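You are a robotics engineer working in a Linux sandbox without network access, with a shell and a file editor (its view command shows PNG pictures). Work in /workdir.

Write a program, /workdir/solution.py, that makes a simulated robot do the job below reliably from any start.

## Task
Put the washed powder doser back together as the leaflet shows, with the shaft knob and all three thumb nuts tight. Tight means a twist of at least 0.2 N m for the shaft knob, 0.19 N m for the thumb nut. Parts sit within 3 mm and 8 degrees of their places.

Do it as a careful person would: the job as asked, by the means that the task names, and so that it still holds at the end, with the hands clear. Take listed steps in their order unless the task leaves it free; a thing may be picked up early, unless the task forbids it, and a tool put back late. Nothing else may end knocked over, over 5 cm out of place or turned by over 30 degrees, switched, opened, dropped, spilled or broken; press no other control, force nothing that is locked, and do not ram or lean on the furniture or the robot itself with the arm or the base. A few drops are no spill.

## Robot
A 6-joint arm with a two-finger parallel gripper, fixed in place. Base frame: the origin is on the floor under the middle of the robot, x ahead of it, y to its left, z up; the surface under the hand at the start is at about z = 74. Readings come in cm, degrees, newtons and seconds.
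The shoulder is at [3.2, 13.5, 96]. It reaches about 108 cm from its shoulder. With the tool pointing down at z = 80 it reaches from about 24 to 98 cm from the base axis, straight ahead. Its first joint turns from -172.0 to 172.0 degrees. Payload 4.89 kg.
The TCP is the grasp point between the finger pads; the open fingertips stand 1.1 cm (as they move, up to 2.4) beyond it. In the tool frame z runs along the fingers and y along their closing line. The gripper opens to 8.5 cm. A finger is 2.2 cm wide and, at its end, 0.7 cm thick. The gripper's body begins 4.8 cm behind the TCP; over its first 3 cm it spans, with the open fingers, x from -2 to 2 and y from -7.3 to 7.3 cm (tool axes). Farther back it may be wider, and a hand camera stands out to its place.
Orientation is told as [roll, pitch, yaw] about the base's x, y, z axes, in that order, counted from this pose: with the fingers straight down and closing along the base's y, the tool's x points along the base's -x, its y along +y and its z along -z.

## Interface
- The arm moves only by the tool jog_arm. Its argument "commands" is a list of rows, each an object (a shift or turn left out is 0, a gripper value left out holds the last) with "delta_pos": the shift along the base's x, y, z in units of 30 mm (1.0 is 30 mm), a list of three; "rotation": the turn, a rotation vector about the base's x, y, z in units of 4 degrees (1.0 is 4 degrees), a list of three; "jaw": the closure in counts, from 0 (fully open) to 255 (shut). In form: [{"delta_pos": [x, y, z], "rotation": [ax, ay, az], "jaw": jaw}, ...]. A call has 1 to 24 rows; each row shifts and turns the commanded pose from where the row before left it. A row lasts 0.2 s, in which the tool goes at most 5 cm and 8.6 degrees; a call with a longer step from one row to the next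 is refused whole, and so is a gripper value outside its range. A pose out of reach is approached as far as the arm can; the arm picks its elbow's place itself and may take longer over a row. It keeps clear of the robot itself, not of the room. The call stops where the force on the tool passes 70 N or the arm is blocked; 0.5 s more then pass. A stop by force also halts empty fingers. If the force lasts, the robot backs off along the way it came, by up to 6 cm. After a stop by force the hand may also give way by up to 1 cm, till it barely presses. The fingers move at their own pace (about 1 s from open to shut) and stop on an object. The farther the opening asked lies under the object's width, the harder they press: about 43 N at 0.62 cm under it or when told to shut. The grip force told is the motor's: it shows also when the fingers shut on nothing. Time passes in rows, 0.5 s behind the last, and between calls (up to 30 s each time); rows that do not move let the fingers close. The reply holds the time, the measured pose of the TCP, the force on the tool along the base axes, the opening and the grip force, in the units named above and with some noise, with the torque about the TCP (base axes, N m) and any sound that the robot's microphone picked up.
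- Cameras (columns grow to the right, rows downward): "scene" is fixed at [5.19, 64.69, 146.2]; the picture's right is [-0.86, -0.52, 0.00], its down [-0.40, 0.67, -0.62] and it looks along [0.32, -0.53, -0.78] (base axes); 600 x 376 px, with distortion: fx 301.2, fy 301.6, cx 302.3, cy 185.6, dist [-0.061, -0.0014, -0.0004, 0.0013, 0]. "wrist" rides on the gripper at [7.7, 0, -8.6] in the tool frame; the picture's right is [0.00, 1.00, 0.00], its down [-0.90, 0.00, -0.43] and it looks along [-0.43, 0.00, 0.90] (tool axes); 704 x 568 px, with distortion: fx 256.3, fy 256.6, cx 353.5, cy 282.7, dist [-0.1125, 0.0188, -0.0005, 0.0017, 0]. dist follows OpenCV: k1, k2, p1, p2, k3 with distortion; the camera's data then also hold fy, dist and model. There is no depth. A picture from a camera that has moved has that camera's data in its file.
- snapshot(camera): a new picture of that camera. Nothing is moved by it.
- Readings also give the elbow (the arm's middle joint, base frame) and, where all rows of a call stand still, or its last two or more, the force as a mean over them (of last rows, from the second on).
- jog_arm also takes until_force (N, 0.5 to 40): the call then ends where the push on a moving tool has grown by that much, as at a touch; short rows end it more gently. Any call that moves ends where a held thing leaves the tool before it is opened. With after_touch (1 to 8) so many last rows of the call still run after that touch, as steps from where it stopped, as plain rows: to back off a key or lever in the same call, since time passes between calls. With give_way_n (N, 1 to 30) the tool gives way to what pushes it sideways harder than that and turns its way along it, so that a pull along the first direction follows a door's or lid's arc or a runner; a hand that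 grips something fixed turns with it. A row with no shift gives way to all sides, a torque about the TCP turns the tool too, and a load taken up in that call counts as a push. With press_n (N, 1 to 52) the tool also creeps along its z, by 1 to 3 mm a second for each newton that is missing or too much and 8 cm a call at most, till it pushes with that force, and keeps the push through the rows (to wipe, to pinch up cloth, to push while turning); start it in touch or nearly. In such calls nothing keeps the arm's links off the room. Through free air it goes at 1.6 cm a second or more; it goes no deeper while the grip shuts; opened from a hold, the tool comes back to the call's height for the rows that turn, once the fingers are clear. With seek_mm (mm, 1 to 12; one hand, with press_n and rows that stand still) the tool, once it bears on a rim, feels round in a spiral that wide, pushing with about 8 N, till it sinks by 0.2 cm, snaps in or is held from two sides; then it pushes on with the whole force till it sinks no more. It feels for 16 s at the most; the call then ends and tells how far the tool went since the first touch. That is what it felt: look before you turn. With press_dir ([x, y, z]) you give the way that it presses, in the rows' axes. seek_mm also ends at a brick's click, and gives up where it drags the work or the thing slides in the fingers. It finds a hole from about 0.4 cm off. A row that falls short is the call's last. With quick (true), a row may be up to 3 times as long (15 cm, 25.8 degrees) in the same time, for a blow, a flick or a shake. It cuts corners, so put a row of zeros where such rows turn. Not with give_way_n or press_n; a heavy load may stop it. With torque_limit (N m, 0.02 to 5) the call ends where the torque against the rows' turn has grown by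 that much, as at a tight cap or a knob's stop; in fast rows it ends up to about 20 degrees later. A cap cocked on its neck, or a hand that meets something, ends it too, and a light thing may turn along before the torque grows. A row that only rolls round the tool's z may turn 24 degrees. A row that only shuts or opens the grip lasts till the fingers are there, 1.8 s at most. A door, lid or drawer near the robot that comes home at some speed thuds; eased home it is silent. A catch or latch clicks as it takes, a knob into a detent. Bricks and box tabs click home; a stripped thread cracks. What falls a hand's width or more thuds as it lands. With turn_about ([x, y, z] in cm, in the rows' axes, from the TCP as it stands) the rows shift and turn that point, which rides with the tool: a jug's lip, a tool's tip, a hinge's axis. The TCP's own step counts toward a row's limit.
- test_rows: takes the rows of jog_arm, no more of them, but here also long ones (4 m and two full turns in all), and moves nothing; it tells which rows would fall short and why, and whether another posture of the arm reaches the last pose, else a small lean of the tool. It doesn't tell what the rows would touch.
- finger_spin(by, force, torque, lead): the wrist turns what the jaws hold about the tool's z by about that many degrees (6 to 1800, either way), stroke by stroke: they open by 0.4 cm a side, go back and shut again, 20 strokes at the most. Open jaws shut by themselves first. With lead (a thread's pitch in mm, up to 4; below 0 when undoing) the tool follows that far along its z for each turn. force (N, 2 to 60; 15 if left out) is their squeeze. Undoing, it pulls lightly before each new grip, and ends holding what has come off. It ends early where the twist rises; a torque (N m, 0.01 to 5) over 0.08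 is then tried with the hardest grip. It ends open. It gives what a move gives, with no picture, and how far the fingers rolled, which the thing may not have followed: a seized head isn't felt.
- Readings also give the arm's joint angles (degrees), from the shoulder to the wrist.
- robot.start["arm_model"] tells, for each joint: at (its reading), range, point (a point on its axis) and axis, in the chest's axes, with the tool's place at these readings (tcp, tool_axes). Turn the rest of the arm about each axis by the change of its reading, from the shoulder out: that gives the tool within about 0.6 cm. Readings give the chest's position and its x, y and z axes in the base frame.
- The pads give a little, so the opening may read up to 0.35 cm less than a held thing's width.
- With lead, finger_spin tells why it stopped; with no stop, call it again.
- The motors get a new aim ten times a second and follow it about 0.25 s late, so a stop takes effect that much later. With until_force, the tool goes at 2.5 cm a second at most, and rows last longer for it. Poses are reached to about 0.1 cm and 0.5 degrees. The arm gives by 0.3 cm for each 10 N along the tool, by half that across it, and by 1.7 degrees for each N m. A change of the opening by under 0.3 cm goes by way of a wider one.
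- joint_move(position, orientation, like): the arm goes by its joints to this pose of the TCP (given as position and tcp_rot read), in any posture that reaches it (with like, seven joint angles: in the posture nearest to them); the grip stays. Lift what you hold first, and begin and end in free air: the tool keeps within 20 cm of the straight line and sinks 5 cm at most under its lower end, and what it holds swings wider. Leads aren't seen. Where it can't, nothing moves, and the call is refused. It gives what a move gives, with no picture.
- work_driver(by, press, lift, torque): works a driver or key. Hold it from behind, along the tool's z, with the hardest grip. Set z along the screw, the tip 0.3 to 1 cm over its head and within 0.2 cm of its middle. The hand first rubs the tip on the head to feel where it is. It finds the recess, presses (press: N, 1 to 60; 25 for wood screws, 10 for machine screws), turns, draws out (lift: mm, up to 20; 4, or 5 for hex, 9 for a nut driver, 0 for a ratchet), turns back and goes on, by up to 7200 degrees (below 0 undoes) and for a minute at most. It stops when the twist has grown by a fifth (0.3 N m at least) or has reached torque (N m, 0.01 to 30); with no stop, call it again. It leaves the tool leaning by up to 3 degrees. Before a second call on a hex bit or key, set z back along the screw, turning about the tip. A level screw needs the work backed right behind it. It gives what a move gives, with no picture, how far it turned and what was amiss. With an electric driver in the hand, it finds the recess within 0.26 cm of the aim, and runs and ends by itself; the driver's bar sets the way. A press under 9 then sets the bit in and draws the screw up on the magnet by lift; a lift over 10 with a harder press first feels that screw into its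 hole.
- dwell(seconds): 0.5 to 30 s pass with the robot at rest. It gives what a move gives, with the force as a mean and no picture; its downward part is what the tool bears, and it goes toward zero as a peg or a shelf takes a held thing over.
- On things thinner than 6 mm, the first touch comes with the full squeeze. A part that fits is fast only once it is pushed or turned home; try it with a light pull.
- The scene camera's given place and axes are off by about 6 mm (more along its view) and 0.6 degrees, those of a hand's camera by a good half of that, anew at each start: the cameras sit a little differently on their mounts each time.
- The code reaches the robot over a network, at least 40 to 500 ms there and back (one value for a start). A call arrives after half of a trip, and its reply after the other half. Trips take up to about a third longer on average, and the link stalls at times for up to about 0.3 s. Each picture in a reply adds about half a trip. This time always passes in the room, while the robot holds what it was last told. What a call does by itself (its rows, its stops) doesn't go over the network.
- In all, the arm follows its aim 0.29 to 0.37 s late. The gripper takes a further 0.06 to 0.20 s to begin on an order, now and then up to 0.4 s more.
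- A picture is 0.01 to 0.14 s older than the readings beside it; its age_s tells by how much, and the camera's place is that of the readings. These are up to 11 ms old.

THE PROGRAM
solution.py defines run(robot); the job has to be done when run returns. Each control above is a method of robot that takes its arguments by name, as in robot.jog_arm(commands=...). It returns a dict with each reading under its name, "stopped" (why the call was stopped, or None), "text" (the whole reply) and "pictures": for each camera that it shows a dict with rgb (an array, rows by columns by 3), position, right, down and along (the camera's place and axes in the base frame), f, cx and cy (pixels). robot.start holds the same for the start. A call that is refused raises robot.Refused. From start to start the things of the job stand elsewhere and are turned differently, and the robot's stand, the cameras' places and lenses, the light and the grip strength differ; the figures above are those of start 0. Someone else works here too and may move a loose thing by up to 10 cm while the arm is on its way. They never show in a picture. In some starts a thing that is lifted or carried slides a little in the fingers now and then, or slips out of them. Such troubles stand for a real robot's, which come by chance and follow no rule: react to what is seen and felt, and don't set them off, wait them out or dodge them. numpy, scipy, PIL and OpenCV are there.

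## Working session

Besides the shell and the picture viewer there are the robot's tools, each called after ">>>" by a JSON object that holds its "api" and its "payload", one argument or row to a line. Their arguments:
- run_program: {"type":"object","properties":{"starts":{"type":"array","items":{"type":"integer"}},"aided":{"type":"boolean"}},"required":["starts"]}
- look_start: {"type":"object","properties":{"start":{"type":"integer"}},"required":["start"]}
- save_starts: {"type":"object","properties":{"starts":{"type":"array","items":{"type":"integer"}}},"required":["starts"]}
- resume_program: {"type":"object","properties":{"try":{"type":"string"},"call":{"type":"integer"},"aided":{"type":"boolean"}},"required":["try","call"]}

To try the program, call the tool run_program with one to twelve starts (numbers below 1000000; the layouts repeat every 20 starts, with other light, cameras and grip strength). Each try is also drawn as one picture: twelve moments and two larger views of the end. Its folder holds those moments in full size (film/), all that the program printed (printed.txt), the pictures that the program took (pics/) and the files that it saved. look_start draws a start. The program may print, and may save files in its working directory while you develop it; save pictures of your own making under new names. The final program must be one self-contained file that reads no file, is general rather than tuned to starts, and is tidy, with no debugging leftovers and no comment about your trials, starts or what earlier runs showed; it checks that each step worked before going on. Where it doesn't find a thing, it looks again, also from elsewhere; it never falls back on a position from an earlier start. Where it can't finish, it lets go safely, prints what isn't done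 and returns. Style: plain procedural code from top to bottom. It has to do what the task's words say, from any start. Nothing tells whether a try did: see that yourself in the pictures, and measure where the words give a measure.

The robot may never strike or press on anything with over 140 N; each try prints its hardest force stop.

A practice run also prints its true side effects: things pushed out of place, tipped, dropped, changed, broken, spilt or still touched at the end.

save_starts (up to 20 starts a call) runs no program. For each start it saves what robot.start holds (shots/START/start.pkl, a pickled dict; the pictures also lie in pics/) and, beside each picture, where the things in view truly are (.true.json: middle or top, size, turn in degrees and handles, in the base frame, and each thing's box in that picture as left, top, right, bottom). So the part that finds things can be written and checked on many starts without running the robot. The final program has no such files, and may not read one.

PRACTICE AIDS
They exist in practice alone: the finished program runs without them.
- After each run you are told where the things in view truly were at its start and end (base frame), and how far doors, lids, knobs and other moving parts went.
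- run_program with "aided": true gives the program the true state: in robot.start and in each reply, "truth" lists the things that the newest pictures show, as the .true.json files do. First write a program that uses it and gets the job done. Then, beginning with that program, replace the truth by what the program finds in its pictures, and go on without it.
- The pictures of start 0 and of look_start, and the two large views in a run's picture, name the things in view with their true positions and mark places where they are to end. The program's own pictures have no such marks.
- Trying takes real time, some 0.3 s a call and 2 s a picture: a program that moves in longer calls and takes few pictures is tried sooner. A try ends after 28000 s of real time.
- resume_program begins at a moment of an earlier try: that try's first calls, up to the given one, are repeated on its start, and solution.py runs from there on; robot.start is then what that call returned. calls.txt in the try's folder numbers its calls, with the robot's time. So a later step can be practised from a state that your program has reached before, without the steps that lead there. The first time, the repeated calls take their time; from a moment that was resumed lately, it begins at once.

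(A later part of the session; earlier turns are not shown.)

```bash
cd /workdir; cat src/g_seat.py src/g_turn.py src/h_hand.py
```

```text
# ---------------------------------------------------------------- where the parts belong

ORDER = (["white disc", "ring"] + ["sleeve"] * 6
         + ["blue disc", "knob", "wiper", "nut", "bridge", "nut", "nut", "hopper", "screen", "lid"])

# How far over its seat a part first meets the doser.
ENTRIES = {"white disc": 7.2, "ring": 4.6, "sleeve": 1.0, "blue disc": 3.4, "knob": 1.2, "wiper": 2.4,
           "nut": 1.2, "bridge": 2.0, "hopper": 2.9, "screen": 4.0, "lid": 0.7}


def fitted(kind):
    return [part for part in S.fitted if part.kind == kind]


def within_reach(seat):
    """The seat of a knob or nut, leaned toward the robot as far as the arm needs to work along its axis."""
    axis = unit(np.cross(seat[0] - S.pivot, UP))
    for lean in np.arange(0, 12, 0.5):
        pose = seat[0] + 0.8 * (UP - turn(lean * axis) @ UP), turn(lean * axis) @ seat[1]
        if stretch(*above(compose(pose, (3 * UP, FINGERS_DOWN)), 2.3)) < 80.9:
            break
    return pose


def seat_of(kind):
    """The pose in which the next part of this kind belongs."""
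    done = len(fitted(kind))
    if kind == "sleeve":
        return compose(fitted("white disc")[0].pose, level_pose(*POCKETS[done], 0))
    if kind == "blue disc":
        return above(fitted("white disc")[0].pose, 3.8)
    if kind in ("screen", "lid"):
        return above(fitted("hopper")[0].pose, 7.3 if kind == "screen" else 10.6)
    if kind == "nut":
        return within_reach(compose(S.base, level_pose(*(WIPER_POST, *BRIDGE_POSTS)[done], 12.2 if done else 11.7)))
    if kind == "knob":
        return within_reach(compose(S.base, level_pose(0, 0, 10.6)))
    return compose(S.base, {
        "white disc": level_pose(0, 0, 4.6), "ring": level_pose(0, 0, 7.2),
        "wiper": level_pose(WIPER_POST[0], WIPER_POST[1] + WIPER_HOLE, 10.5, -90),
        "bridge": level_pose(*HOPPER_SEAT, 11.2, 90), "hopper": level_pose(*HOPPER_SEAT, 9.4)}[kind])


# ---------------------------------------------------------------- righting a part, or bringing it within reach

# The heights on a round part's axis at which it can be gripped when it lies.
WAISTS = {"sleeve": (3.5, 2.3), "ring": (0.6,), "nut": (1.0,), "knob": (1.5,)}


def laying_pose(pose, grip):
    """The tool's pose for setting a part down in this pose, with the fingertips just off the table."""
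    tool = compose(pose, grip.pose)
    return above(tool, max(0, TABLE + 0.2 - box_feet(tool, gripper_boxes(grip.width, grip.width))[0]))


def rising_axes(kind, R):
    """The axes of a lying part of which one should be turned upward next."""
    if kind == "wiper":
        return [R[:, 2] if abs(R[2, 0]) > 0.7 else -R[:, 0]]
    if kind not in (*WAISTS, "hopper"):
        return []
    if R[2, 2] < -0.7:
        return [R @ about_z(yaw)[:, 0] for yaw in range(0, 360, 30)]
    return [R[:, 2], -R[:, 2]] if kind in EITHER_WAY_UP else [R[:, 2]]


def tipping_holds(kind, R, axis, across):
    """Where a lying part may be held while this axis is turned up: the width and the points."""
    if kind == "wiper":
        spots, raised = ((-1, 1), 0) if abs(R[2, 0]) > 0.7 else ((-2.2,), 0.4)
        return 2.2 * abs(across[1]) + 1.2 * abs(across[2]), [(x, 0, 0.6) + raised * R[2] for x in spots]
    if kind == "hopper" and R[2, 2] < -0.7:
        return 3.2, [1.4 * UP]
    if kind == "hopper":
        return 1.1, [10.6 * UP + side * across for side in (-4.25, 4.25)]
    heights = [HEIGHTS[kind] - z if axis @ R[:, 2] < -0.5 else z for z in WAISTS[kind]]
    return GRIPS[kind][0], [z * UP for z in heights]


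def tipping_grips(kind, pose):
    """The grips across a lying part with which it can be set down a quarter turn nearer to standing."""
    for axis in rising_axes(kind, pose[1]):
        closing = unit(np.cross(axis, UP))
        lie = turn(closing * np.degrees(np.arccos(axis[2]))) @ pose[1]
        if kind == "wiper" and lie[2, 2] > 0.9:
            lie = about_z(heading(lie[:, 0])) @ turn(LIES[kind][0])
        width, points = tipping_holds(kind, pose[1], axis, closing @ pose[1])
        leans = (63, 56, 49, 42, 35) if kind == "hopper" else (35, 42, 49, 56)
        for lean, side, point, edge, depth in product(leans, (1, -1), points, (0, -0.6, 0.6), (1.2, 0.7, 0.35)):
            fingers = turn(-lean * closing) @ np.cross(axis, closing)
            R = np.c_[np.cross(side * closing, fingers), side * closing, fingers]
            tool = place(pose, point) - R @ (edge, 0, tip_depth(width) - depth), R
            grip = SimpleNamespace(pose=compose(invert(pose), tool), width=width, lie=lie)
            laid = resting(kind, lie, (0, 0))
            laying = laying_pose(laid, grip)
            fall = laying[0][2] - compose(laid, grip.pose)[0][2]
            grip.cost = 0.3 * abs(edge) + 0.4 * (1.2 - depth) + fall + 0.01 * (63 - lean) * (kind == "hopper")
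            boxes = gripper_boxes(width, width + SPARE)
            if box_feet(laying, boxes)[1:].min() > TABLE + 0.6 and box_feet(tool, boxes).min() > TABLE + 0.1:
                yield grip


def rough_grips(kind, pose):
    """Grips across the whole of a lying part, good enough to bring it to a place with more room."""
    body, middle = place(pose, BODIES[kind]), place(pose, MIDDLES[kind])
    for yaw, lean, edge in product(range(0, 360, 15), (0, -20, 20, -40, 40, -55, 55), (0, -0.6, 0.6)):
        R = tool_axes(yaw, lean)
        local = (body - middle) @ R
        across = local[np.abs(local[:, 0] + edge) < 1.1, 1]
        width = np.ptp(across) if len(across) else np.inf
        if width < 7:
            tool = middle + R @ (-edge, (across.min() + across.max()) / 2, 0.5 - tip_depth(width)), R
            rise = max(0, body[:, 2].min() + 0.25 - box_feet(tool, gripper_boxes(width, width))[0])
            cost = 0.9 + 0.004 * abs(lean) + 0.3 * abs(edge) + rise + 0.1 * (width - GRIPS[kind][0])
            if rise < 0.7:
                yield SimpleNamespace(pose=compose(invert(pose), above(tool, rise)), width=width, lie=pose[1], cost=cost)


def free_spots(points, near):
    """Places on the table with room around them, well within reach."""
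    grid = plan_grid(S.pivot, 78, 3)
    reach = np.linalg.norm(grid - S.pivot[:2], axis=-1)
    usable = (on_table(grid) > 12) & (reach > 40) & (reach < 76)
    room = cKDTree(points[:, :2]).query(grid)[0]
    score = usable * (10 + np.minimum(room, 14) - 0.05 * np.linalg.norm(grid - near[:2], axis=-1))
    return [np.r_[grid[cell], TABLE] for _, cell in peaks_of(score, grid, 0, 10, 4)]


def plan_laying(part, grip, lie):
    """Where to set a part down in this lie so that it is easy to take again: the rating and its pose."""
    points, options, best = obstacles(part), [], (-np.inf, None)
    beside = cKDTree(points[:, :2])
    for rank, spot in enumerate(free_spots(points, part.pose[0])):
        scene = surroundings(points, spot)
        for yaw in range(0, 360, 30):
            pose = resting(part.kind, about_z(yaw) @ lie, spot)
            tool, room = laying_pose(pose, grip), beside.query(place(pose, BODIES[part.kind])[:, :2])[0].min()
            options.append((ease(tool, grip, SPARE, scene, 0.5, 4) + min(room - 2, 0)
                            - 0.02 * rank - 0.0005 * abs(twist(*tool)), pose))
    for rating, pose in sorted(options, key=lambda option: -option[0]):
        if rating < best[0] + 0.25:
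            break
        if not standing(normalised(part.kind, pose)):
            laid = SimpleNamespace(kind=part.kind, pose=pose)
            grips = sorted(tipping_grips(part.kind, pose), key=lambda grip: grip.cost)
            rating += best_of(ranked(laid, grips, points))[0] - 0.75 + min([grip.cost for grip in grips] + [2])
        best = best_of([best, (rating, pose)])
    return best


def plan_detour(part, seat):
    """How to set a part down elsewhere, nearer to standing if it lies: the rating, the grip and the new pose."""
    if standing(part.pose):
        grips = list(upright_grips(part.kind, LEANS + (-48, 48)))
    else:
        grips = [*tipping_grips(part.kind, part.pose), *rough_grips(part.kind, part.pose)]
    best = -np.inf, None, None
    for rating, grip in ranked(part, sorted(grips, key=lambda grip: grip.cost), obstacles(part))[:8]:
        if rating + 0.2 < best[0]:
            break
        laying, pose = plan_laying(part, grip, grip.lie)
        best = best_of([best, (rating + laying, grip, pose)])
    rating, grip, pose = best
    if grip and standing(part.pose):
        rating = min(rating, plan_grip(SimpleNamespace(kind=part.kind, pose=pose), seat)[0])
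    return rating, grip, pose


# ---------------------------------------------------------------- getting about

def hang(R):
    """How far the gripper or what it holds reaches under the TCP."""
    depth = -box_feet((0 * UP, R), gripper_boxes(0, S.width)).min()
    if S.held is None:
        return depth
    return max(depth, -(place(invert(S.grip.pose), BODIES[S.held.kind]) @ R[2]).min())


def go(*poses, step=4.0):
    """Goes through the poses and comes to rest in free air."""
    move(*poses, step=min(step, 2.5) if S.held else step, rest=2)
    steady()


def travel(goal):
    """Goes to the goal over the top of everything on the table."""
    start, corners = S.aim, []
    if apart(S.p, goal[0]) > 1.5 or np.linalg.norm(turn_vector(goal[1] @ S.R.T)) > 8:
        top = max([TABLE + 13.2] + [place(part.pose, BODIES[part.kind])[:, 2].max() for part in S.fitted + S.loose])
        least = top + 1.5 + max(hang(R) for _, R in poses_between(start, goal, 50))
        boxes, points = gripper_boxes(0, S.width), obstacles()
        tall = points[points[:, 2] > TABLE + 10]
        for height in np.arange(least, max(least, TABLE + 32) + 4, 4):
            ends = [pulled_in(above(pose, max(0, height - pose[0][2]))) for pose in (start, goal)]
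            if all(clearance(pose, boxes, surroundings(tall, pose[0])) > 1 for pose in poses_between(*ends, 4)[1:-1]):
                break
        corners = [pose for pose, end in zip(ends, (start, goal)) if pose[0][2] > end[0][2] + 0.3]
    go(*corners, goal)


def shoot(point, yaw, lean=0.0):
    """A picture with the camera at this point, or as near to it as reach and room allow."""
    p, R = camera_at(point, yaw, lean)
    outward = unit((p - S.pivot) * [1, 1, 0])
    p = p + outward * max(0, 32 - apart(p - 24.2 * R[:, 2], S.pivot))
    pose, points = pulled_in((p, R)), obstacles()
    excess = twist(*pose) - np.clip(twist(*pose), -160, 160)
    pose = pose[0], pose[1] @ about_z(excess)
    while clearance(pose, gripper_boxes(0, S.width), surroundings(points, pose[0])) < 1.5:
        pose = pulled_in(above(pose, 2))
    travel(pose)
    return look()


def views_around(point, height, sides=(-110, 0, 110)):
    """Pictures of this point from several sides, counted from the robot's."""
    yaws = [heading(point - S.pivot) + side for side in sides]
    return [shoot(point + about_z(yaw) @ (-0.45 * height, 0, height), yaw) for yaw in yaws]


# ---------------------------------------------------------------- taking and leaving a part

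def remeasure(part, views):
    """Measures a loose part anew; False if the last view doesn't show it where it was."""
    views, form = unhidden(views, place(part.pose, MIDDLES[part.kind] + HEIGHTS[part.kind] / 3 * UP), part), form_of(part)
    pose = fit(views, form, part.pose, part.slack, (7, 4, 2.5, 1.5))[0]
    support = fit(views[-1:], form, pose, np.divide(part.slack, 20), (1.5,))[2]
    log("remeasure", part.kind, (pose[0] - part.pose[0]).round(2), turn_vector(pose[1] @ part.pose[1].T).round(1), round(support, 2))  #DBG
    if support > 0.35:
        part.pose = pose
    return support > 0.35


def depth_in(kind, grip):
    """How far the gripper has to draw back from this grip till the fingers are clear of the part."""
    local = place(invert(grip.pose), BODIES[kind])
    return tip_depth(grip.width) - local[np.abs(local[:, 0]) < 1.5, 2].min()


def holding():
    return S.held is not None and 0.45 * min(S.grip.width, GRIPS[S.held.kind][0]) < S.width < S.grip.width + 0.6


def let_go(spare):
    """Opens a little and draws the fingers back from the held part."""
    open_to(max(S.width, S.grip.width) + spare)
    distance = depth_in(S.held.kind, S.grip) + 1
    S.held = None
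    clear = pulled_in(backed(S.aim, distance))
    go(clear, pulled_in(above(clear, max(1, 7 - distance))), step=1.5)


def take(part, grip):
    """Grips a loose part and lifts it clear."""
    kind, views, clear = part.kind, [], depth_in(part.kind, grip)
    log("take", kind, part.pose[0].round(1), "tilt", round(tilt_of(part.pose[1])), "grip", grip.pose[0].round(2), round(grip.width, 2), "lean", round(tilt_of(compose(part.pose, grip.pose)[1] @ FINGERS_DOWN)))  #DBG
    S.focus = part.pose[0]
    if part.slack == FREE:
        views = views_around(middle_of(part), 16 + 0.7 * HEIGHTS[kind], (-70, 70))
    for way_there, distance in ((travel, clear + 10), (go, clear + 2.5)):
        way_there(pulled_in(backed(compose(part.pose, grip.pose), distance)))
        open_to(grip.width + SPARE)
        views.append(look())
        if not remeasure(part, views):
            S.loose = without(S.loose, part)
            raise Hitch("it isn't where it was")
    tool = compose(part.pose, grip.pose)
    go(backed(tool, clear + 0.6))
    way = tool[1][:, 2]
    advance(way, (tool[0] - S.aim[0]) @ way, 6)
    log("down", (S.p - tool[0]).round(2), S.force)  #DBG
    S.held, S.grip, S.loose = part, SimpleNamespace(**vars(grip)), without(S.loose, part)
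    if (tool[0] - S.p) @ way > 0.4:
        let_go(SPARE)
        raise Hitch("the fingers met something on their way down")
    jog([jaw_row(0)])
    jog([row()] * 2)
    log("shut", S.width, S.reply["finger_force"], (S.p - tool[0]).round(2), S.force)  #DBG
    if not holding():
        let_go(SPARE)
        raise Hitch("the fingers didn't close on it")
    view = look()
    if part.slack != FREE and standing(part.pose):
        remeasure(part, [view])
    S.grip.pose = compose(invert(part.pose), view.tool)
    log("grip", (S.grip.pose[0] - grip.pose[0]).round(2), turn_vector(S.grip.pose[1] @ grip.pose[1].T).round(1))  #DBG
    shift = way_out(part)
    if shift.any():
        log("way out", shift.round(1))  #DBG
        advance(UP, 0.3, 15)
        advance(unit(shift), np.linalg.norm(shift), 12)
    if advance(UP, 3.5, 15) and holding():
        let_go(SPARE)
        raise Hitch("it is caught under something")
    if not holding():
        raise Hitch("it slipped out of the fingers")


def lay_down(pose):
    """Sets the held part down on the table in this pose."""
    part, tool = S.held, laying_pose(pose, S.grip)
    S.focus = None
    travel(above(tool, 3))
    if not holding():
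        raise Hitch("it slipped out of the fingers")
    advance(-UP, 3.1, 4, 0.3)
    log("laid", part.kind, pose[0].round(1), "tilt", round(tilt_of(pose[1])), (S.p - tool[0]).round(2), S.width)  #DBG
    S.focus = pose[0]
    let_go(SPARE)
    if not inspect(part.kind, pose):
        raise Hitch("it didn't stay where it was set down")
```

```bash
cd /workdir; cat src/j_search.py src/k_fit.py src/z_run.py
```

```text
# ---------------------------------------------------------------- looking for what has moved or fallen

# For each part: a colour that it has however it lies, and the radius of the patch that it makes.
PATCHES = {"white disc": ("plain", 6), "blue disc": ("blue", 6), "ring": ("red", 1), "sleeve": ("plain", 1.6),
           "knob": ("plain", 1.3), "wiper": ("green", 1), "nut": ("yellow", 1), "bridge": ("plain", 2),
           "hopper": ("plain", 4), "screen": ("plain", 3.6), "lid": ("yellow", 4)}


def tour():
    """Pictures of the whole table; every tour takes them from other places."""
    stations = [(-20, -45), (2, -45), (2, -15), (-20, -15), (-20, 15), (-20, 42), (0, 42), (0, 15)]
    if S.tours % 2:
        stations = [(-14, -56), (22, -45), (20, -15), (-10, -28), (-26, 0), (-10, 28), (20, 18), (22, 45), (-14, 54)]
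    yaw = heading(S.base[1][:, 0]) + (0, 0, 70, -70)[S.tours % 4]
    S.tours += 1
    return [shoot(place(S.base, (u, v, 32 + 6 * (u > 10))), yaw) for u, v in stations]


def forget_moved(views):
    """Strikes the loose parts off that these views should show and don't."""
    for part in list(S.loose):
        near = [view for view in showing(views, middle_of(part), 4) if apart(view.origin, part.pose[0]) < 32]
        fits = [fit([view], form_of(part), part.pose, (0.1,) * 3 + (1,) * 3, (2, 1.5))
                for view in showing(unhidden(near, middle_of(part), part), middle_of(part), 3)]
        if fits and max(support for _, _, support, _ in fits) < 0.3:
            log("gone", part.kind, part.pose[0].round(1))  #DBG
            S.loose = without(S.loose, part)


def blinded(views, kind):
    """The views without the known things that have this part's colour, and without the room around the table."""
    colour = PATCHES[kind][0]
    alike = [place(part.pose, BODIES[part.kind]) for part in S.loose + S.fitted if PATCHES[part.kind][0] == colour]
    if colour == "plain":
        alike += [place(S.base, BODIES["doser"]), S.holders]
        views = [restricted(view, TABLE, on_table) for view in views]
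    return [masked(view, np.vstack([S.leaflet, *alike]), 0.6) for view in views]


def strange_patches(kind, views, middle, half):
    """Places where something has this part's colour and isn't one of the known things, the likeliest first."""
    (colour, radius), views, grid = PATCHES[kind], blinded(views, kind), plan_grid(middle, half, 0.4)
    far = np.linalg.norm(plan_grid((0, 0), 0.4 * round(radius * 3.5 + 7), 0.4), axis=-1)
    levels, scores = TABLE + min(radius, HEIGHTS[kind] / 2) + np.array([0, 1.5, 3, 4.5, 6.5]), []
    for z in levels:
        values, seen = fused(views, grid, z, colour)
        inside, share = mean_under(values, seen, far < radius)
        around = spread(values, far > 1.4 * radius + 1) / (far > 1.4 * radius + 1).sum()
        scores.append((inside - around) * ramp(share, 0.2, 0.9) - 0.02 * (z - levels[0]))
    score = np.max(scores, 0) * (on_table(grid) > -1)
    return [np.r_[grid[cell], levels[np.argmax(scores, 0)[cell]]]
            for _, cell in peaks_of(score, grid, 0.3, max(3, 1.5 * radius), 6)]


def guessed_lies(kind, views, point):
    """Middles and turns to try: every lie at this point, and those near it that cover the part's colour best."""
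    (colour, radius), body = PATCHES[kind], BODIES[kind][::len(BODIES[kind]) // 70] - MIDDLES[kind]
    maps = [np.where(view.free > 0, colour_map(view, colour), np.uint8(110)) for view in blinded(views, kind)]
    spots, guesses = plan_grid(point, 0.6 * radius + 0.6, 0.1 * radius + 0.1).reshape(-1, 2), []
    for lie in LIES[kind]:
        options = []
        for yaw in range(0, 360, 24) if lie[1] % 180 or kind in ("wiper", "bridge") else (0, 20, 40):
            R = about_z(yaw) @ turn(lie)
            lowest = place(resting(kind, R, point), MIDDLES[kind])[2]
            middles = np.c_[spots, np.full(len(spots), lowest if point[2] < lowest + 1 else point[2])]
            cover = sum(sample(values, project(view, middles[:, None] + body @ R.T)).mean(1)
                        for view, values in zip(views, maps))
            options.append((cover.max(), (middles[cover.argmax()], R)))
            guesses.append((middles.mean(0), R))
        guesses += [guess for _, guess in sorted(options, key=lambda option: -option[0])[:4]]
    return guesses


def rate_lie(kind, views, known, middle, R):
    """Fits a part that has its middle here and is turned like this: how likely it is there, and its pose.

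    A part rests on something, and it isn't inside the table or inside one of the known things.
    """
    pose, _, support, count = fit(views, WHOLES[kind], (middle - R @ MIDDLES[kind], R), (1, 1, 1, 20, 20, 20),
                                  (9, 6, 3.5, 2, 1.5))
    body = place(pose, BODIES[kind])
    gap, beside = body[:, 2].min() - TABLE, known.query(body, distance_upper_bound=2)[0]
    crowded = min(FEET[kind], HEIGHTS[kind] / 2) - known.query(place(pose, MIDDLES[kind]))[0]
    afloat = 0.3 * np.clip(gap - 0.15, 0, 0.3) + 0.2 * (min(gap, beside.min()) > 1)
    sunk = 0.5 * max(0, -gap - 0.15) + max(0, np.mean(beside < 0.3) - 0.15) + 0.3 * ramp(crowded, 0.4, 0.9)
    return support * min(1, count / 50) - afloat - sunk, pose


def recognise(kind, views, middle, R):
    """How a part lies that is seen about here: the support that the pictures give it, and its pose."""
    guesses, views = [(middle, R)] + guessed_lies(kind, views, middle), unhidden(views, middle)
    known = cKDTree(obstacles())
    options = [rate_lie(kind, views, known, *guess) for guess in guesses]
    rolls = [(0, 0, 0), (180, 0, 0)] + [(0, 0, 20), (0, 0, 40)] * (SIDES.get(kind) == 6)
    rolls += [(90, 0, 0), (-90, 0, 0), (0, 0, 180), (0, 180, 0)] * (kind == "wiper")
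    for (_, pose), roll in product(sorted(options, key=lambda option: -option[0])[:3], rolls):
        options.append(rate_lie(kind, views, known, place(pose, MIDDLES[kind]), pose[1] @ turn(roll)))
    support, pose = best_of(options)
    log("recognise", kind, middle.round(1), "->", place(pose, MIDDLES[kind]).round(1), "tilt", round(tilt_of(pose[1])), round(support, 2))  #DBG
    return support, normalised(kind, pose)


def inspect(kind, pose):
    """Looks closely at what seems to be a part of this kind, and notes it as loose if it is one."""
    middle = place(pose, MIDDLES[kind])
    views = views_around(middle, 16 + 2 * PATCHES[kind][1])
    support, pose = recognise(kind, views, middle, pose[1])
    if support < 0.7 and apart(place(pose, MIDDLES[kind]), middle) > 1:
        support, pose = recognise(kind, views, place(pose, MIDDLES[kind]), pose[1])
    part = SimpleNamespace(kind=kind, pose=pose, slack=FREE)
    if tilt_of(pose[1]) < 8 and abs(pose[0][2] - TABLE) < 0.3 and kind != "wiper":
        part.pose, part.slack = level_pose(*pose[0][:2], TABLE, heading(pose[1][:, 0])), table_slack(kind)
    if support > 0.55:
        S.loose.append(part)
    return support > 0.55


def hunt(kind, views, middle, half):
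    """Follows up all that these views show of a part that is missed, the surest signs first."""
    upright = [(place(pose, MIDDLES[kind]), pose[1]) for _, pose in spot(kind, views, middle, half)
               if not any(overlap(kind, pose, part) for part in S.loose + S.fitted)]
    doubts = []
    for point, R in upright[:4] + [(point, np.eye(3)) for point in strange_patches(kind, views, middle, half)]:
        if missed(kind):
            support, pose = recognise(kind, showing(views, point, 3), point, R)
            if support > 0.7:
                inspect(kind, pose)
            elif support > 0.25:
                doubts.append((support, pose))
    for _, pose in sorted(doubts, key=lambda doubt: -doubt[0])[:3]:
        if missed(kind):
            inspect(kind, pose)


def look_again(views, middle, half):
    """Brings the list of loose parts up to date by these views."""
    forget_moved(views)
    for kind in COUNTS:
        if missed(kind):
            hunt(kind, views, middle, half)
    if not any(missed(kind) for kind in ("knob", "wiper")):
        map_holders(views)
    log("missed", {kind: missed(kind) for kind in COUNTS if missed(kind)})  #DBG
# ---------------------------------------------------------------- screwing

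TIGHT = {"knob": 0.2, "nut": 0.19}
PITCH = 0.125


def roll_rows(angle, pace):
    """Rows that turn the tool about its own axis, clockwise from above."""
    count = max(1, int(np.ceil(abs(angle) / pace)))
    return [row(rotation=S.aim[1][:, 2] * angle / count)] * count


def start_thread(seat):
    """Turns the held knob or nut onto its stud; a light pull tells whether the thread has taken it."""
    move(above(S.aim, -0.15))
    grip, angle = compose(invert(seat), S.aim), min(300, twist(*S.aim) + 155)
    poses = [compose(compose(seat, level_pose(0, 0, 0, -a)), grip) for a in np.linspace(0, angle, int(angle / 8) + 2)]
    stopped = jog([row(b[0] - a[0], turn_vector(b[1] @ a[1].T)) for a, b in zip(poses, poses[1:])] + [row()] * 2)
    log("first turn", stopped, round(angle), S.force, S.reply["wrist_torque"], S.width)  #DBG
    return not stopped and advance(UP, 0.7, 5, 0.1) and holding()


def turning_pose(part):
    """The tool's pose at the start of a stroke on a knob or nut, which sinks as it is turned."""
    width, height = GRIPS[part.kind]
    level = max(0, 0.75 - PITCH * part.turned / 360)
    p, R = compose(part.pose, ((level + height + tip_depth(width)) * UP, FINGERS_DOWN))
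    return p, R @ about_z(twist(p, R) - 160)


def regrip(part):
    """Opens, turns back and takes a new hold of a knob or nut."""
    width = GRIPS[part.kind][0]
    jog([jaw_row(width + 1.1)] + roll_rows(twist(*S.aim) - 160, 23) + [row()])
    steady()
    jog(rows_between(S.aim, turning_pose(part), 0.5) + [row(), jaw_row(0)])
    if abs(S.width - width) > 0.5:
        open_to(width + 1.1)
        move(above(S.aim, 5), step=1.5)
        S.fitted = without(S.fitted, part)
        raise Hitch("it came off its stud")


def torque_in(reply):
    """The twist with which the held thing resists the tool's turn."""
    return -np.dot(reply["wrist_torque"], S.R[:, 2])


def tighten(part):
    """Turns on in small steps till the part is well over tight or the fingers keep slipping."""
    slipped = 0
    for count in range(60):
        if twist(*S.aim) < -155:
            regrip(part)
        jog(roll_rows(3, 3))
        torque = torque_in(S.reply)
        if torque > max(part.torque, TIGHT[part.kind]):
            part.torque = max(part.torque, (torque + torque_in(S.robot.dwell(seconds=0.5))) / 2)
        log("step", round(torque, 2), round(part.torque, 3), S.width, round(twist(*S.aim)), S.reply.get("heard", ""))  #DBG
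        slipped += 3 * (slipped > 0 or torque > 0.14)
        if part.torque > TIGHT[part.kind] + 0.1 or slipped > 130 or count > 15 and not slipped:
            break
    return slipped > 0


def is_tight(part):
    return part.kind not in SCREWED or part.torque > TIGHT[part.kind] + 0.03


def screw_down(part):
    """Runs a started knob or nut down its thread, stroke by stroke, and tightens it."""
    tries = 0
    for _ in range(14):
        regrip(part)
        start = twist(*S.aim)
        stopped = jog(roll_rows(315, 15 if part.turned > 1700 else 23) + [row()], torque_limit=0.12)
        part.turned += start - twist(*S.aim)
        log("stroke", bool(stopped), round(part.turned), S.force, S.reply["wrist_torque"], S.width, S.reply["finger_force"])  #DBG
        if stopped or part.turned > 2800:
            tries += tighten(part)
        if is_tight(part) or tries > 2:
            break
    open_to(GRIPS[part.kind][0] + 1.1)
    go(pulled_in(above(S.aim, 7)), step=1.5)
    log("screwed", part.kind, round(part.torque, 3), round(part.turned))  #DBG


def screw_again(part):
    """Comes back to a knob or nut that is on its stud and not tight yet."""
    open_to(GRIPS[part.kind][0] + 1.1)
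    travel(pulled_in(above(turning_pose(part), 5)))
    go(above(turning_pose(part), 2.2))
    screw_down(part)
    if not is_tight(part):
        raise Hitch("it doesn't get tight")


# ---------------------------------------------------------------- fitting a part

SEATED = {**SHAPES, "screen": shape(circle(0.68, 3, 3, LIGHT), circle(4.2, 0.5, 0.5, DARK))}


def measure_in_hand(view, trusted):
    """Measures the held part in the fingers, and notes its new place there if it has slid."""
    origin, axes = compose(invert(view.tool), (view.origin, view.axes))
    views = [SimpleNamespace(**{**vars(view), "origin": origin, "axes": axes})]
    form, held = SHAPES[S.held.kind], invert(S.grip.pose)
    fits = [fit(views, form, held, (0.3, 0.3, 0.3, 0, 3, 3), (7, 4, 2.5, 1.5))]
    if fits[0][2] < 0.55:
        pads = (tip_depth(S.width) - 0.5) * UP
        for x, z, pitch in product((-0.5, 0, 0.5), (0, 0.6), (-10, 0, 10)):
            slid = compose((pads + (x, 0, z) - turn([0, pitch, 0]) @ pads, turn([0, pitch, 0])), held)
            fits.append(fit(views, form, slid, (0.3, 0.1, 0.3, 0, 6, 1), (7, 4, 2.5, 1.5)))
    pose, _, support, _ = max(fits, key=lambda result: result[2] + 0.15 * (result is fits[0]))
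    change = np.r_[pose[0] - held[0], turn_vector(pose[1] @ held[1].T)]
    slid = (np.abs(change) > (0.12, 0.15, 0.35, 3.5, 3.5, 1.2)).any()
    log("in hand", change.round(2), round(support, 2), "w", S.width, "SLID" * int(slid))  #DBG
    if support > 0.45 and (trusted or slid):
        S.grip.pose = invert(pose)


def measure_stack(view):
    """Measures how the white disc is turned, by its empty pockets and the sleeves in the others."""
    disc, filled = fitted("white disc")[0], len(fitted("sleeve"))
    form = shape(*[circle(1.645, 0.1, 0.9, PALE, at, True) for at in POCKETS[filled:]],
                 *[circle(radius, 4.57, 4.57, LIGHT, at, radius < 1.5)
                   for at in POCKETS[:filled] for radius in (1.6, 1.37)])
    pose, _, support, _ = fit([view], form, disc.pose, (0.1, 0.1, 0, 0, 0, 3))
    log("stack", place(invert(S.base), pose[0]).round(2), round(heading(pose[1][:, 0]) - heading(S.base[1][:, 0]), 2), round(support, 2))  #DBG
    if support > 0.4:
        disc.pose = disc.pose[0], pose[1]


def push_home(kind, tool):
    """Lowers the held part onto its seat, more firmly and feeling round where it snags; tells whether it got there."""
    met = advance(-UP, S.aim[0][2] - tool[0][2] + 0.7, 6 if kind == "wiper" else 8, 0.3)
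    log("lowered", met, (S.p - tool[0]).round(2), S.force, S.reply["wrist_torque"])  #DBG
    if S.p[2] - tool[0][2] > (0.5 if kind == "wiper" else 0.2):
        met = advance(-UP, S.p[2] - tool[0][2] + 0.8, 9 if kind == "wiper" else 16, 0.15)
        log("pushed", met, (S.p - tool[0]).round(2), S.force, S.reply["wrist_torque"])  #DBG
    if S.p[2] - tool[0][2] > 0.5 and holding():
        jog([row()] * 3, press_n=9 if kind == "wiper" else 12, seek_mm=3, press_dir=[0, 0, -1])
        log("seek", (S.p - tool[0]).round(2), turn_vector(S.R @ tool[1].T).round(1), S.force)  #DBG
        met = advance(-UP, max(0, S.p[2] - tool[0][2]) + 0.8, 8, 0.15)
        log("pushed", met, (S.p - tool[0]).round(2), S.force, S.reply["wrist_torque"])  #DBG
    return met and holding() and S.p[2] - tool[0][2] < 0.5


def is_seated(part, least):
    """Looks whether a part sits where it belongs; a poor picture is followed by others from the side."""
    views = [look()]
    for _ in range(2):
        pose, _, support, _ = fit(views, SEATED[part.kind], part.pose, (0.3, 0.3, 0.3, 0, 0, 3), (7, 4, 2.5, 1.5))
        shift = pose[0] - part.pose[0]
        log("seated", shift.round(2), turn_vector(pose[1] @ part.pose[1].T).round(2), round(support, 2))  #DBG
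        if support > least and np.hypot(*shift[:2]) < 0.3 and shift[2] < 0.5 + 0.5 * (not is_tight(part)):
            if part.kind in ("white disc", "ring", "sleeve"):
                measure_stack(views[0])
            return True
        views = views_around(part.pose[0] + UP, 18, (-70, 70)) if len(views) == 1 else views
    return False


def on_seat(kind, seat):
    return SimpleNamespace(kind=kind, pose=seat, turned=300, torque=0)


def put(seat):
    """Fits the held part on its seat."""
    kind, scene = S.held.kind, seat_scene(seat)
    _, pose = plan_setting(kind, S.grip, seat, scene)
    S.focus = None
    for attempt in range(3 if pose else 0):
        travel(above(compose(pose, S.grip.pose), ENTRIES[kind] + 1.6))
        if not holding():
            raise Hitch("it slipped out of the fingers")
        measure_in_hand(look(), kind == "wiper" or attempt > 0)
        tool = compose(pose, S.grip.pose)
        log("put", kind, attempt, round(ease(tool, S.grip, 0.55, scene, 0.5, ENTRIES[kind]), 2), tool[0].round(2))  #DBG
        if ease(tool, S.grip, 0.55, scene, 0.5, ENTRIES[kind]) < -1.5:
            raise Hitch("it sits badly in the fingers")
        go(above(tool, ENTRIES[kind] + 0.7))
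        if kind in SCREWED:
            met = advance(-UP, ENTRIES[kind] + 0.5, 4, 0.3)
            log("touch", met, (S.p - tool[0]).round(2))  #DBG
            if met and holding() and start_thread(pose):
                break
        elif push_home(kind, tool):
            break
        if advance(UP, tool[0][2] + ENTRIES[kind] + 1.6 - S.aim[0][2], 25) and holding():
            let_go(0.55)
            raise Hitch("it jammed on its way in")
    else:
        raise Hitch("it doesn't go onto its seat")
    part, S.focus = on_seat(kind, seat), seat[0]
    S.fitted.append(part)
    if kind in SCREWED:
        S.held = None
        screw_down(part)
    else:
        let_go(0.55)
    if not (part.turned > 1500 and is_tight(part) or is_seated(part, 0.25)):
        S.fitted = without(S.fitted, part)
        raise Hitch("it doesn't sit where it belongs")


# ---------------------------------------------------------------- the job

def find_doser(start):
    """Finds the doser, first in the pictures at the start, else from other places."""
    views = [make_view(start["pictures"]["scene"]), make_view(start["pictures"]["wrist"], S.width)]
    _, base = best_of(spot_doser(view, (55, -10), 62) for view in views)
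    move((np.r_[S.p[:2], max(S.p[2], TABLE + 39)], S.R))
    places = [S.pivot + 55 * about_z(bearing)[:, 0] for bearing in (0, -45, 45, -90, 90)]
    for middle in ([base[0]] if base else []) + places:
        bearing = heading(middle - S.pivot)
        go(pulled_in(camera_at(np.r_[middle[:2], TABLE] + about_z(bearing) @ (-12, 0, 47), bearing)))
        view = look()
        score, base = spot_doser(view, middle, 45)
        log("doser", round(score, 2))  #DBG
        if score > 0.4:
            S.base = base if base[1][:, 0] @ (base[0] - S.pivot) > 0 else (base[0], base[1] @ about_z(180))
            return view
    raise Hitch("the doser wasn't found")


def survey(start):
    """Measures the doser, sets the hand camera right by it, and finds the parts and fixtures around it."""
    views = [find_doser(start)] + tour()
    for side, back, lean in ((-110, 4, 0), (-60, 13, 25), (0, 4, 0), (60, 13, 25), (110, 4, 0)):
        views.append(shoot(place(S.base, about_z(side) @ (-back, 0, 25)), heading(S.base[1][:, 0]) + side, lean))
    S.base, S.mount, support, _ = fit(views, SHAPES["doser"], S.base, (1, 1, 0, 0, 0, 3),
                                      (16, 12, 8, 5, 3, 2, 1.5), (0.5,) * 6)
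    log("base", S.base[0].round(2), heading(S.base[1][:, 0]).round(2), S.mount.round(3), round(support, 2))  #DBG
    if support < 0.4:
        raise Hitch("the doser couldn't be measured")
    S.calibrated = True
    for view in views:
        view.free = free_of_gripper(view)
    find_parts(views, S.base[0], 66)
    log("missed", {kind: missed(kind) for kind in COUNTS if missed(kind)})  #DBG
    map_table(views)
    map_holders(views)


def free_hand():
    """Sets down on the table what the hand still holds."""
    jog([row()] * 4)
    if holding():
        _, pose = plan_laying(S.held, S.grip, S.grip.lie)
        if pose is None:
            raise Hitch("there is no place to set it down")
        lay_down(pose)
    S.held = None


def regroup(kind, step):
    """After a hitch: frees the hand, and looks what has become of the things where it happened."""
    free_hand()
    S.focus = np.r_[(S.p if S.focus is None else S.focus)[:2], TABLE]
    if len(S.fitted) == step and missed(kind) and apart(S.focus, seat_of(kind)[0]) < 8:
        part = on_seat(kind, seat_of(kind))
        if is_seated(part, 0.45):
            S.fitted.append(part)
        else:
            inspect(kind, above(part.pose, 0.5))
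    look_again(views_around(S.focus, 32), S.focus, 40)


def fit_next(kind):
    """Fits the part of this kind that is easiest to take, or first brings one upright and within reach."""
    if not any(part.kind == kind for part in S.loose):
        look_again(tour(), S.base[0], 66)
    parts = sorted([part for part in S.loose if part.kind == kind], key=lambda part: apart(part.pose[0], S.base[0]))
    if not parts:
        raise Hitch("it wasn't found")
    seat, best = seat_of(kind), (-np.inf, None, None)
    for part in parts:
        if standing(part.pose) and best[0] < 1:
            best = best_of([best, (*plan_grip(part, seat), part)])
    rating, grip, part = best
    log("plan", kind, round(rating, 2))  #DBG
    if rating < 0:
        detour = best_of((*plan_detour(part, seat), part) for part in parts)
        log("detour", round(detour[0], 2))  #DBG
        if detour[0] - 1 > rating:
            _, grip, pose, part = detour
            take(part, grip)
            lay_down(pose)
            return
    if grip is None:
        S.focus = parts[0].pose[0]
        raise Hitch("there is no way to grip it")
    take(part, grip)
    put(seat)


def install(kind):
    """Keeps at one step of the leaflet till it is done."""
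    step, S.hitches, troubled = len(S.fitted), 0, False
    for _ in range(18):
        try:
            if troubled:
                regroup(kind, step)
            troubled = False
            if len(S.fitted) == step:
                fit_next(kind)
            elif not is_tight(S.fitted[step]):
                screw_again(S.fitted[step])
        except (Hitch, S.robot.Refused) as hitch:
            print(f"{kind}: {hitch}")
            log("HITCH", kind, hitch, S.p.round(1), S.width)  #DBG
            S.hitches, troubled = S.hitches + 1, True
        if len(S.fitted) > step and is_tight(S.fitted[step]) and not troubled or S.hitches > 6:
            break
    if len(S.fitted) == step:
        raise Hitch(f"the {kind} couldn't be fitted")


def stand_clear():
    """Leaves the hand empty and well clear of everything."""
    try:
        free_hand()
    except (Hitch, S.robot.Refused):
        if holding():
            advance(-UP, S.p[2] - TABLE - 3, 4)
            open_to(S.width + SPARE)
    jog(rows_between(S.aim, pulled_in(above(S.aim, max(0, TABLE + 38 - S.aim[0][2]))), 4))


def run(robot):
    S.robot, S.mount, S.calibrated, S.focus, S.tours = robot, np.zeros(6), False, None, 0
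    S.loose, S.fitted, S.held, S.leaflet, S.holders = [], [], None, np.empty((0, 3)), np.empty((0, 3))
    S.hitches, S.dice = 0, np.random.default_rng(0)
    S.pivot = np.add(robot.start["arm_model"]["point"][0], robot.start["chest position"])
    note(robot.start)
    aim_anew()
    try:
        survey(robot.start)
        for kind in ORDER:
            checkpoint()  #DBG
            install(kind)
    except (Hitch, robot.Refused) as hitch:
        print(f"Stopped: {hitch}.")
    checkpoint()  #DBG
    stand_clear()
    undone = [f"the {part.kind} may not be tight" for part in S.fitted if not is_tight(part)]
    undone += [f"the {kind} isn't fitted" for kind in ORDER[len(S.fitted):]]
    print("Not done: " + ", ".join(undone) + "." if undone else "The doser is assembled.")
```

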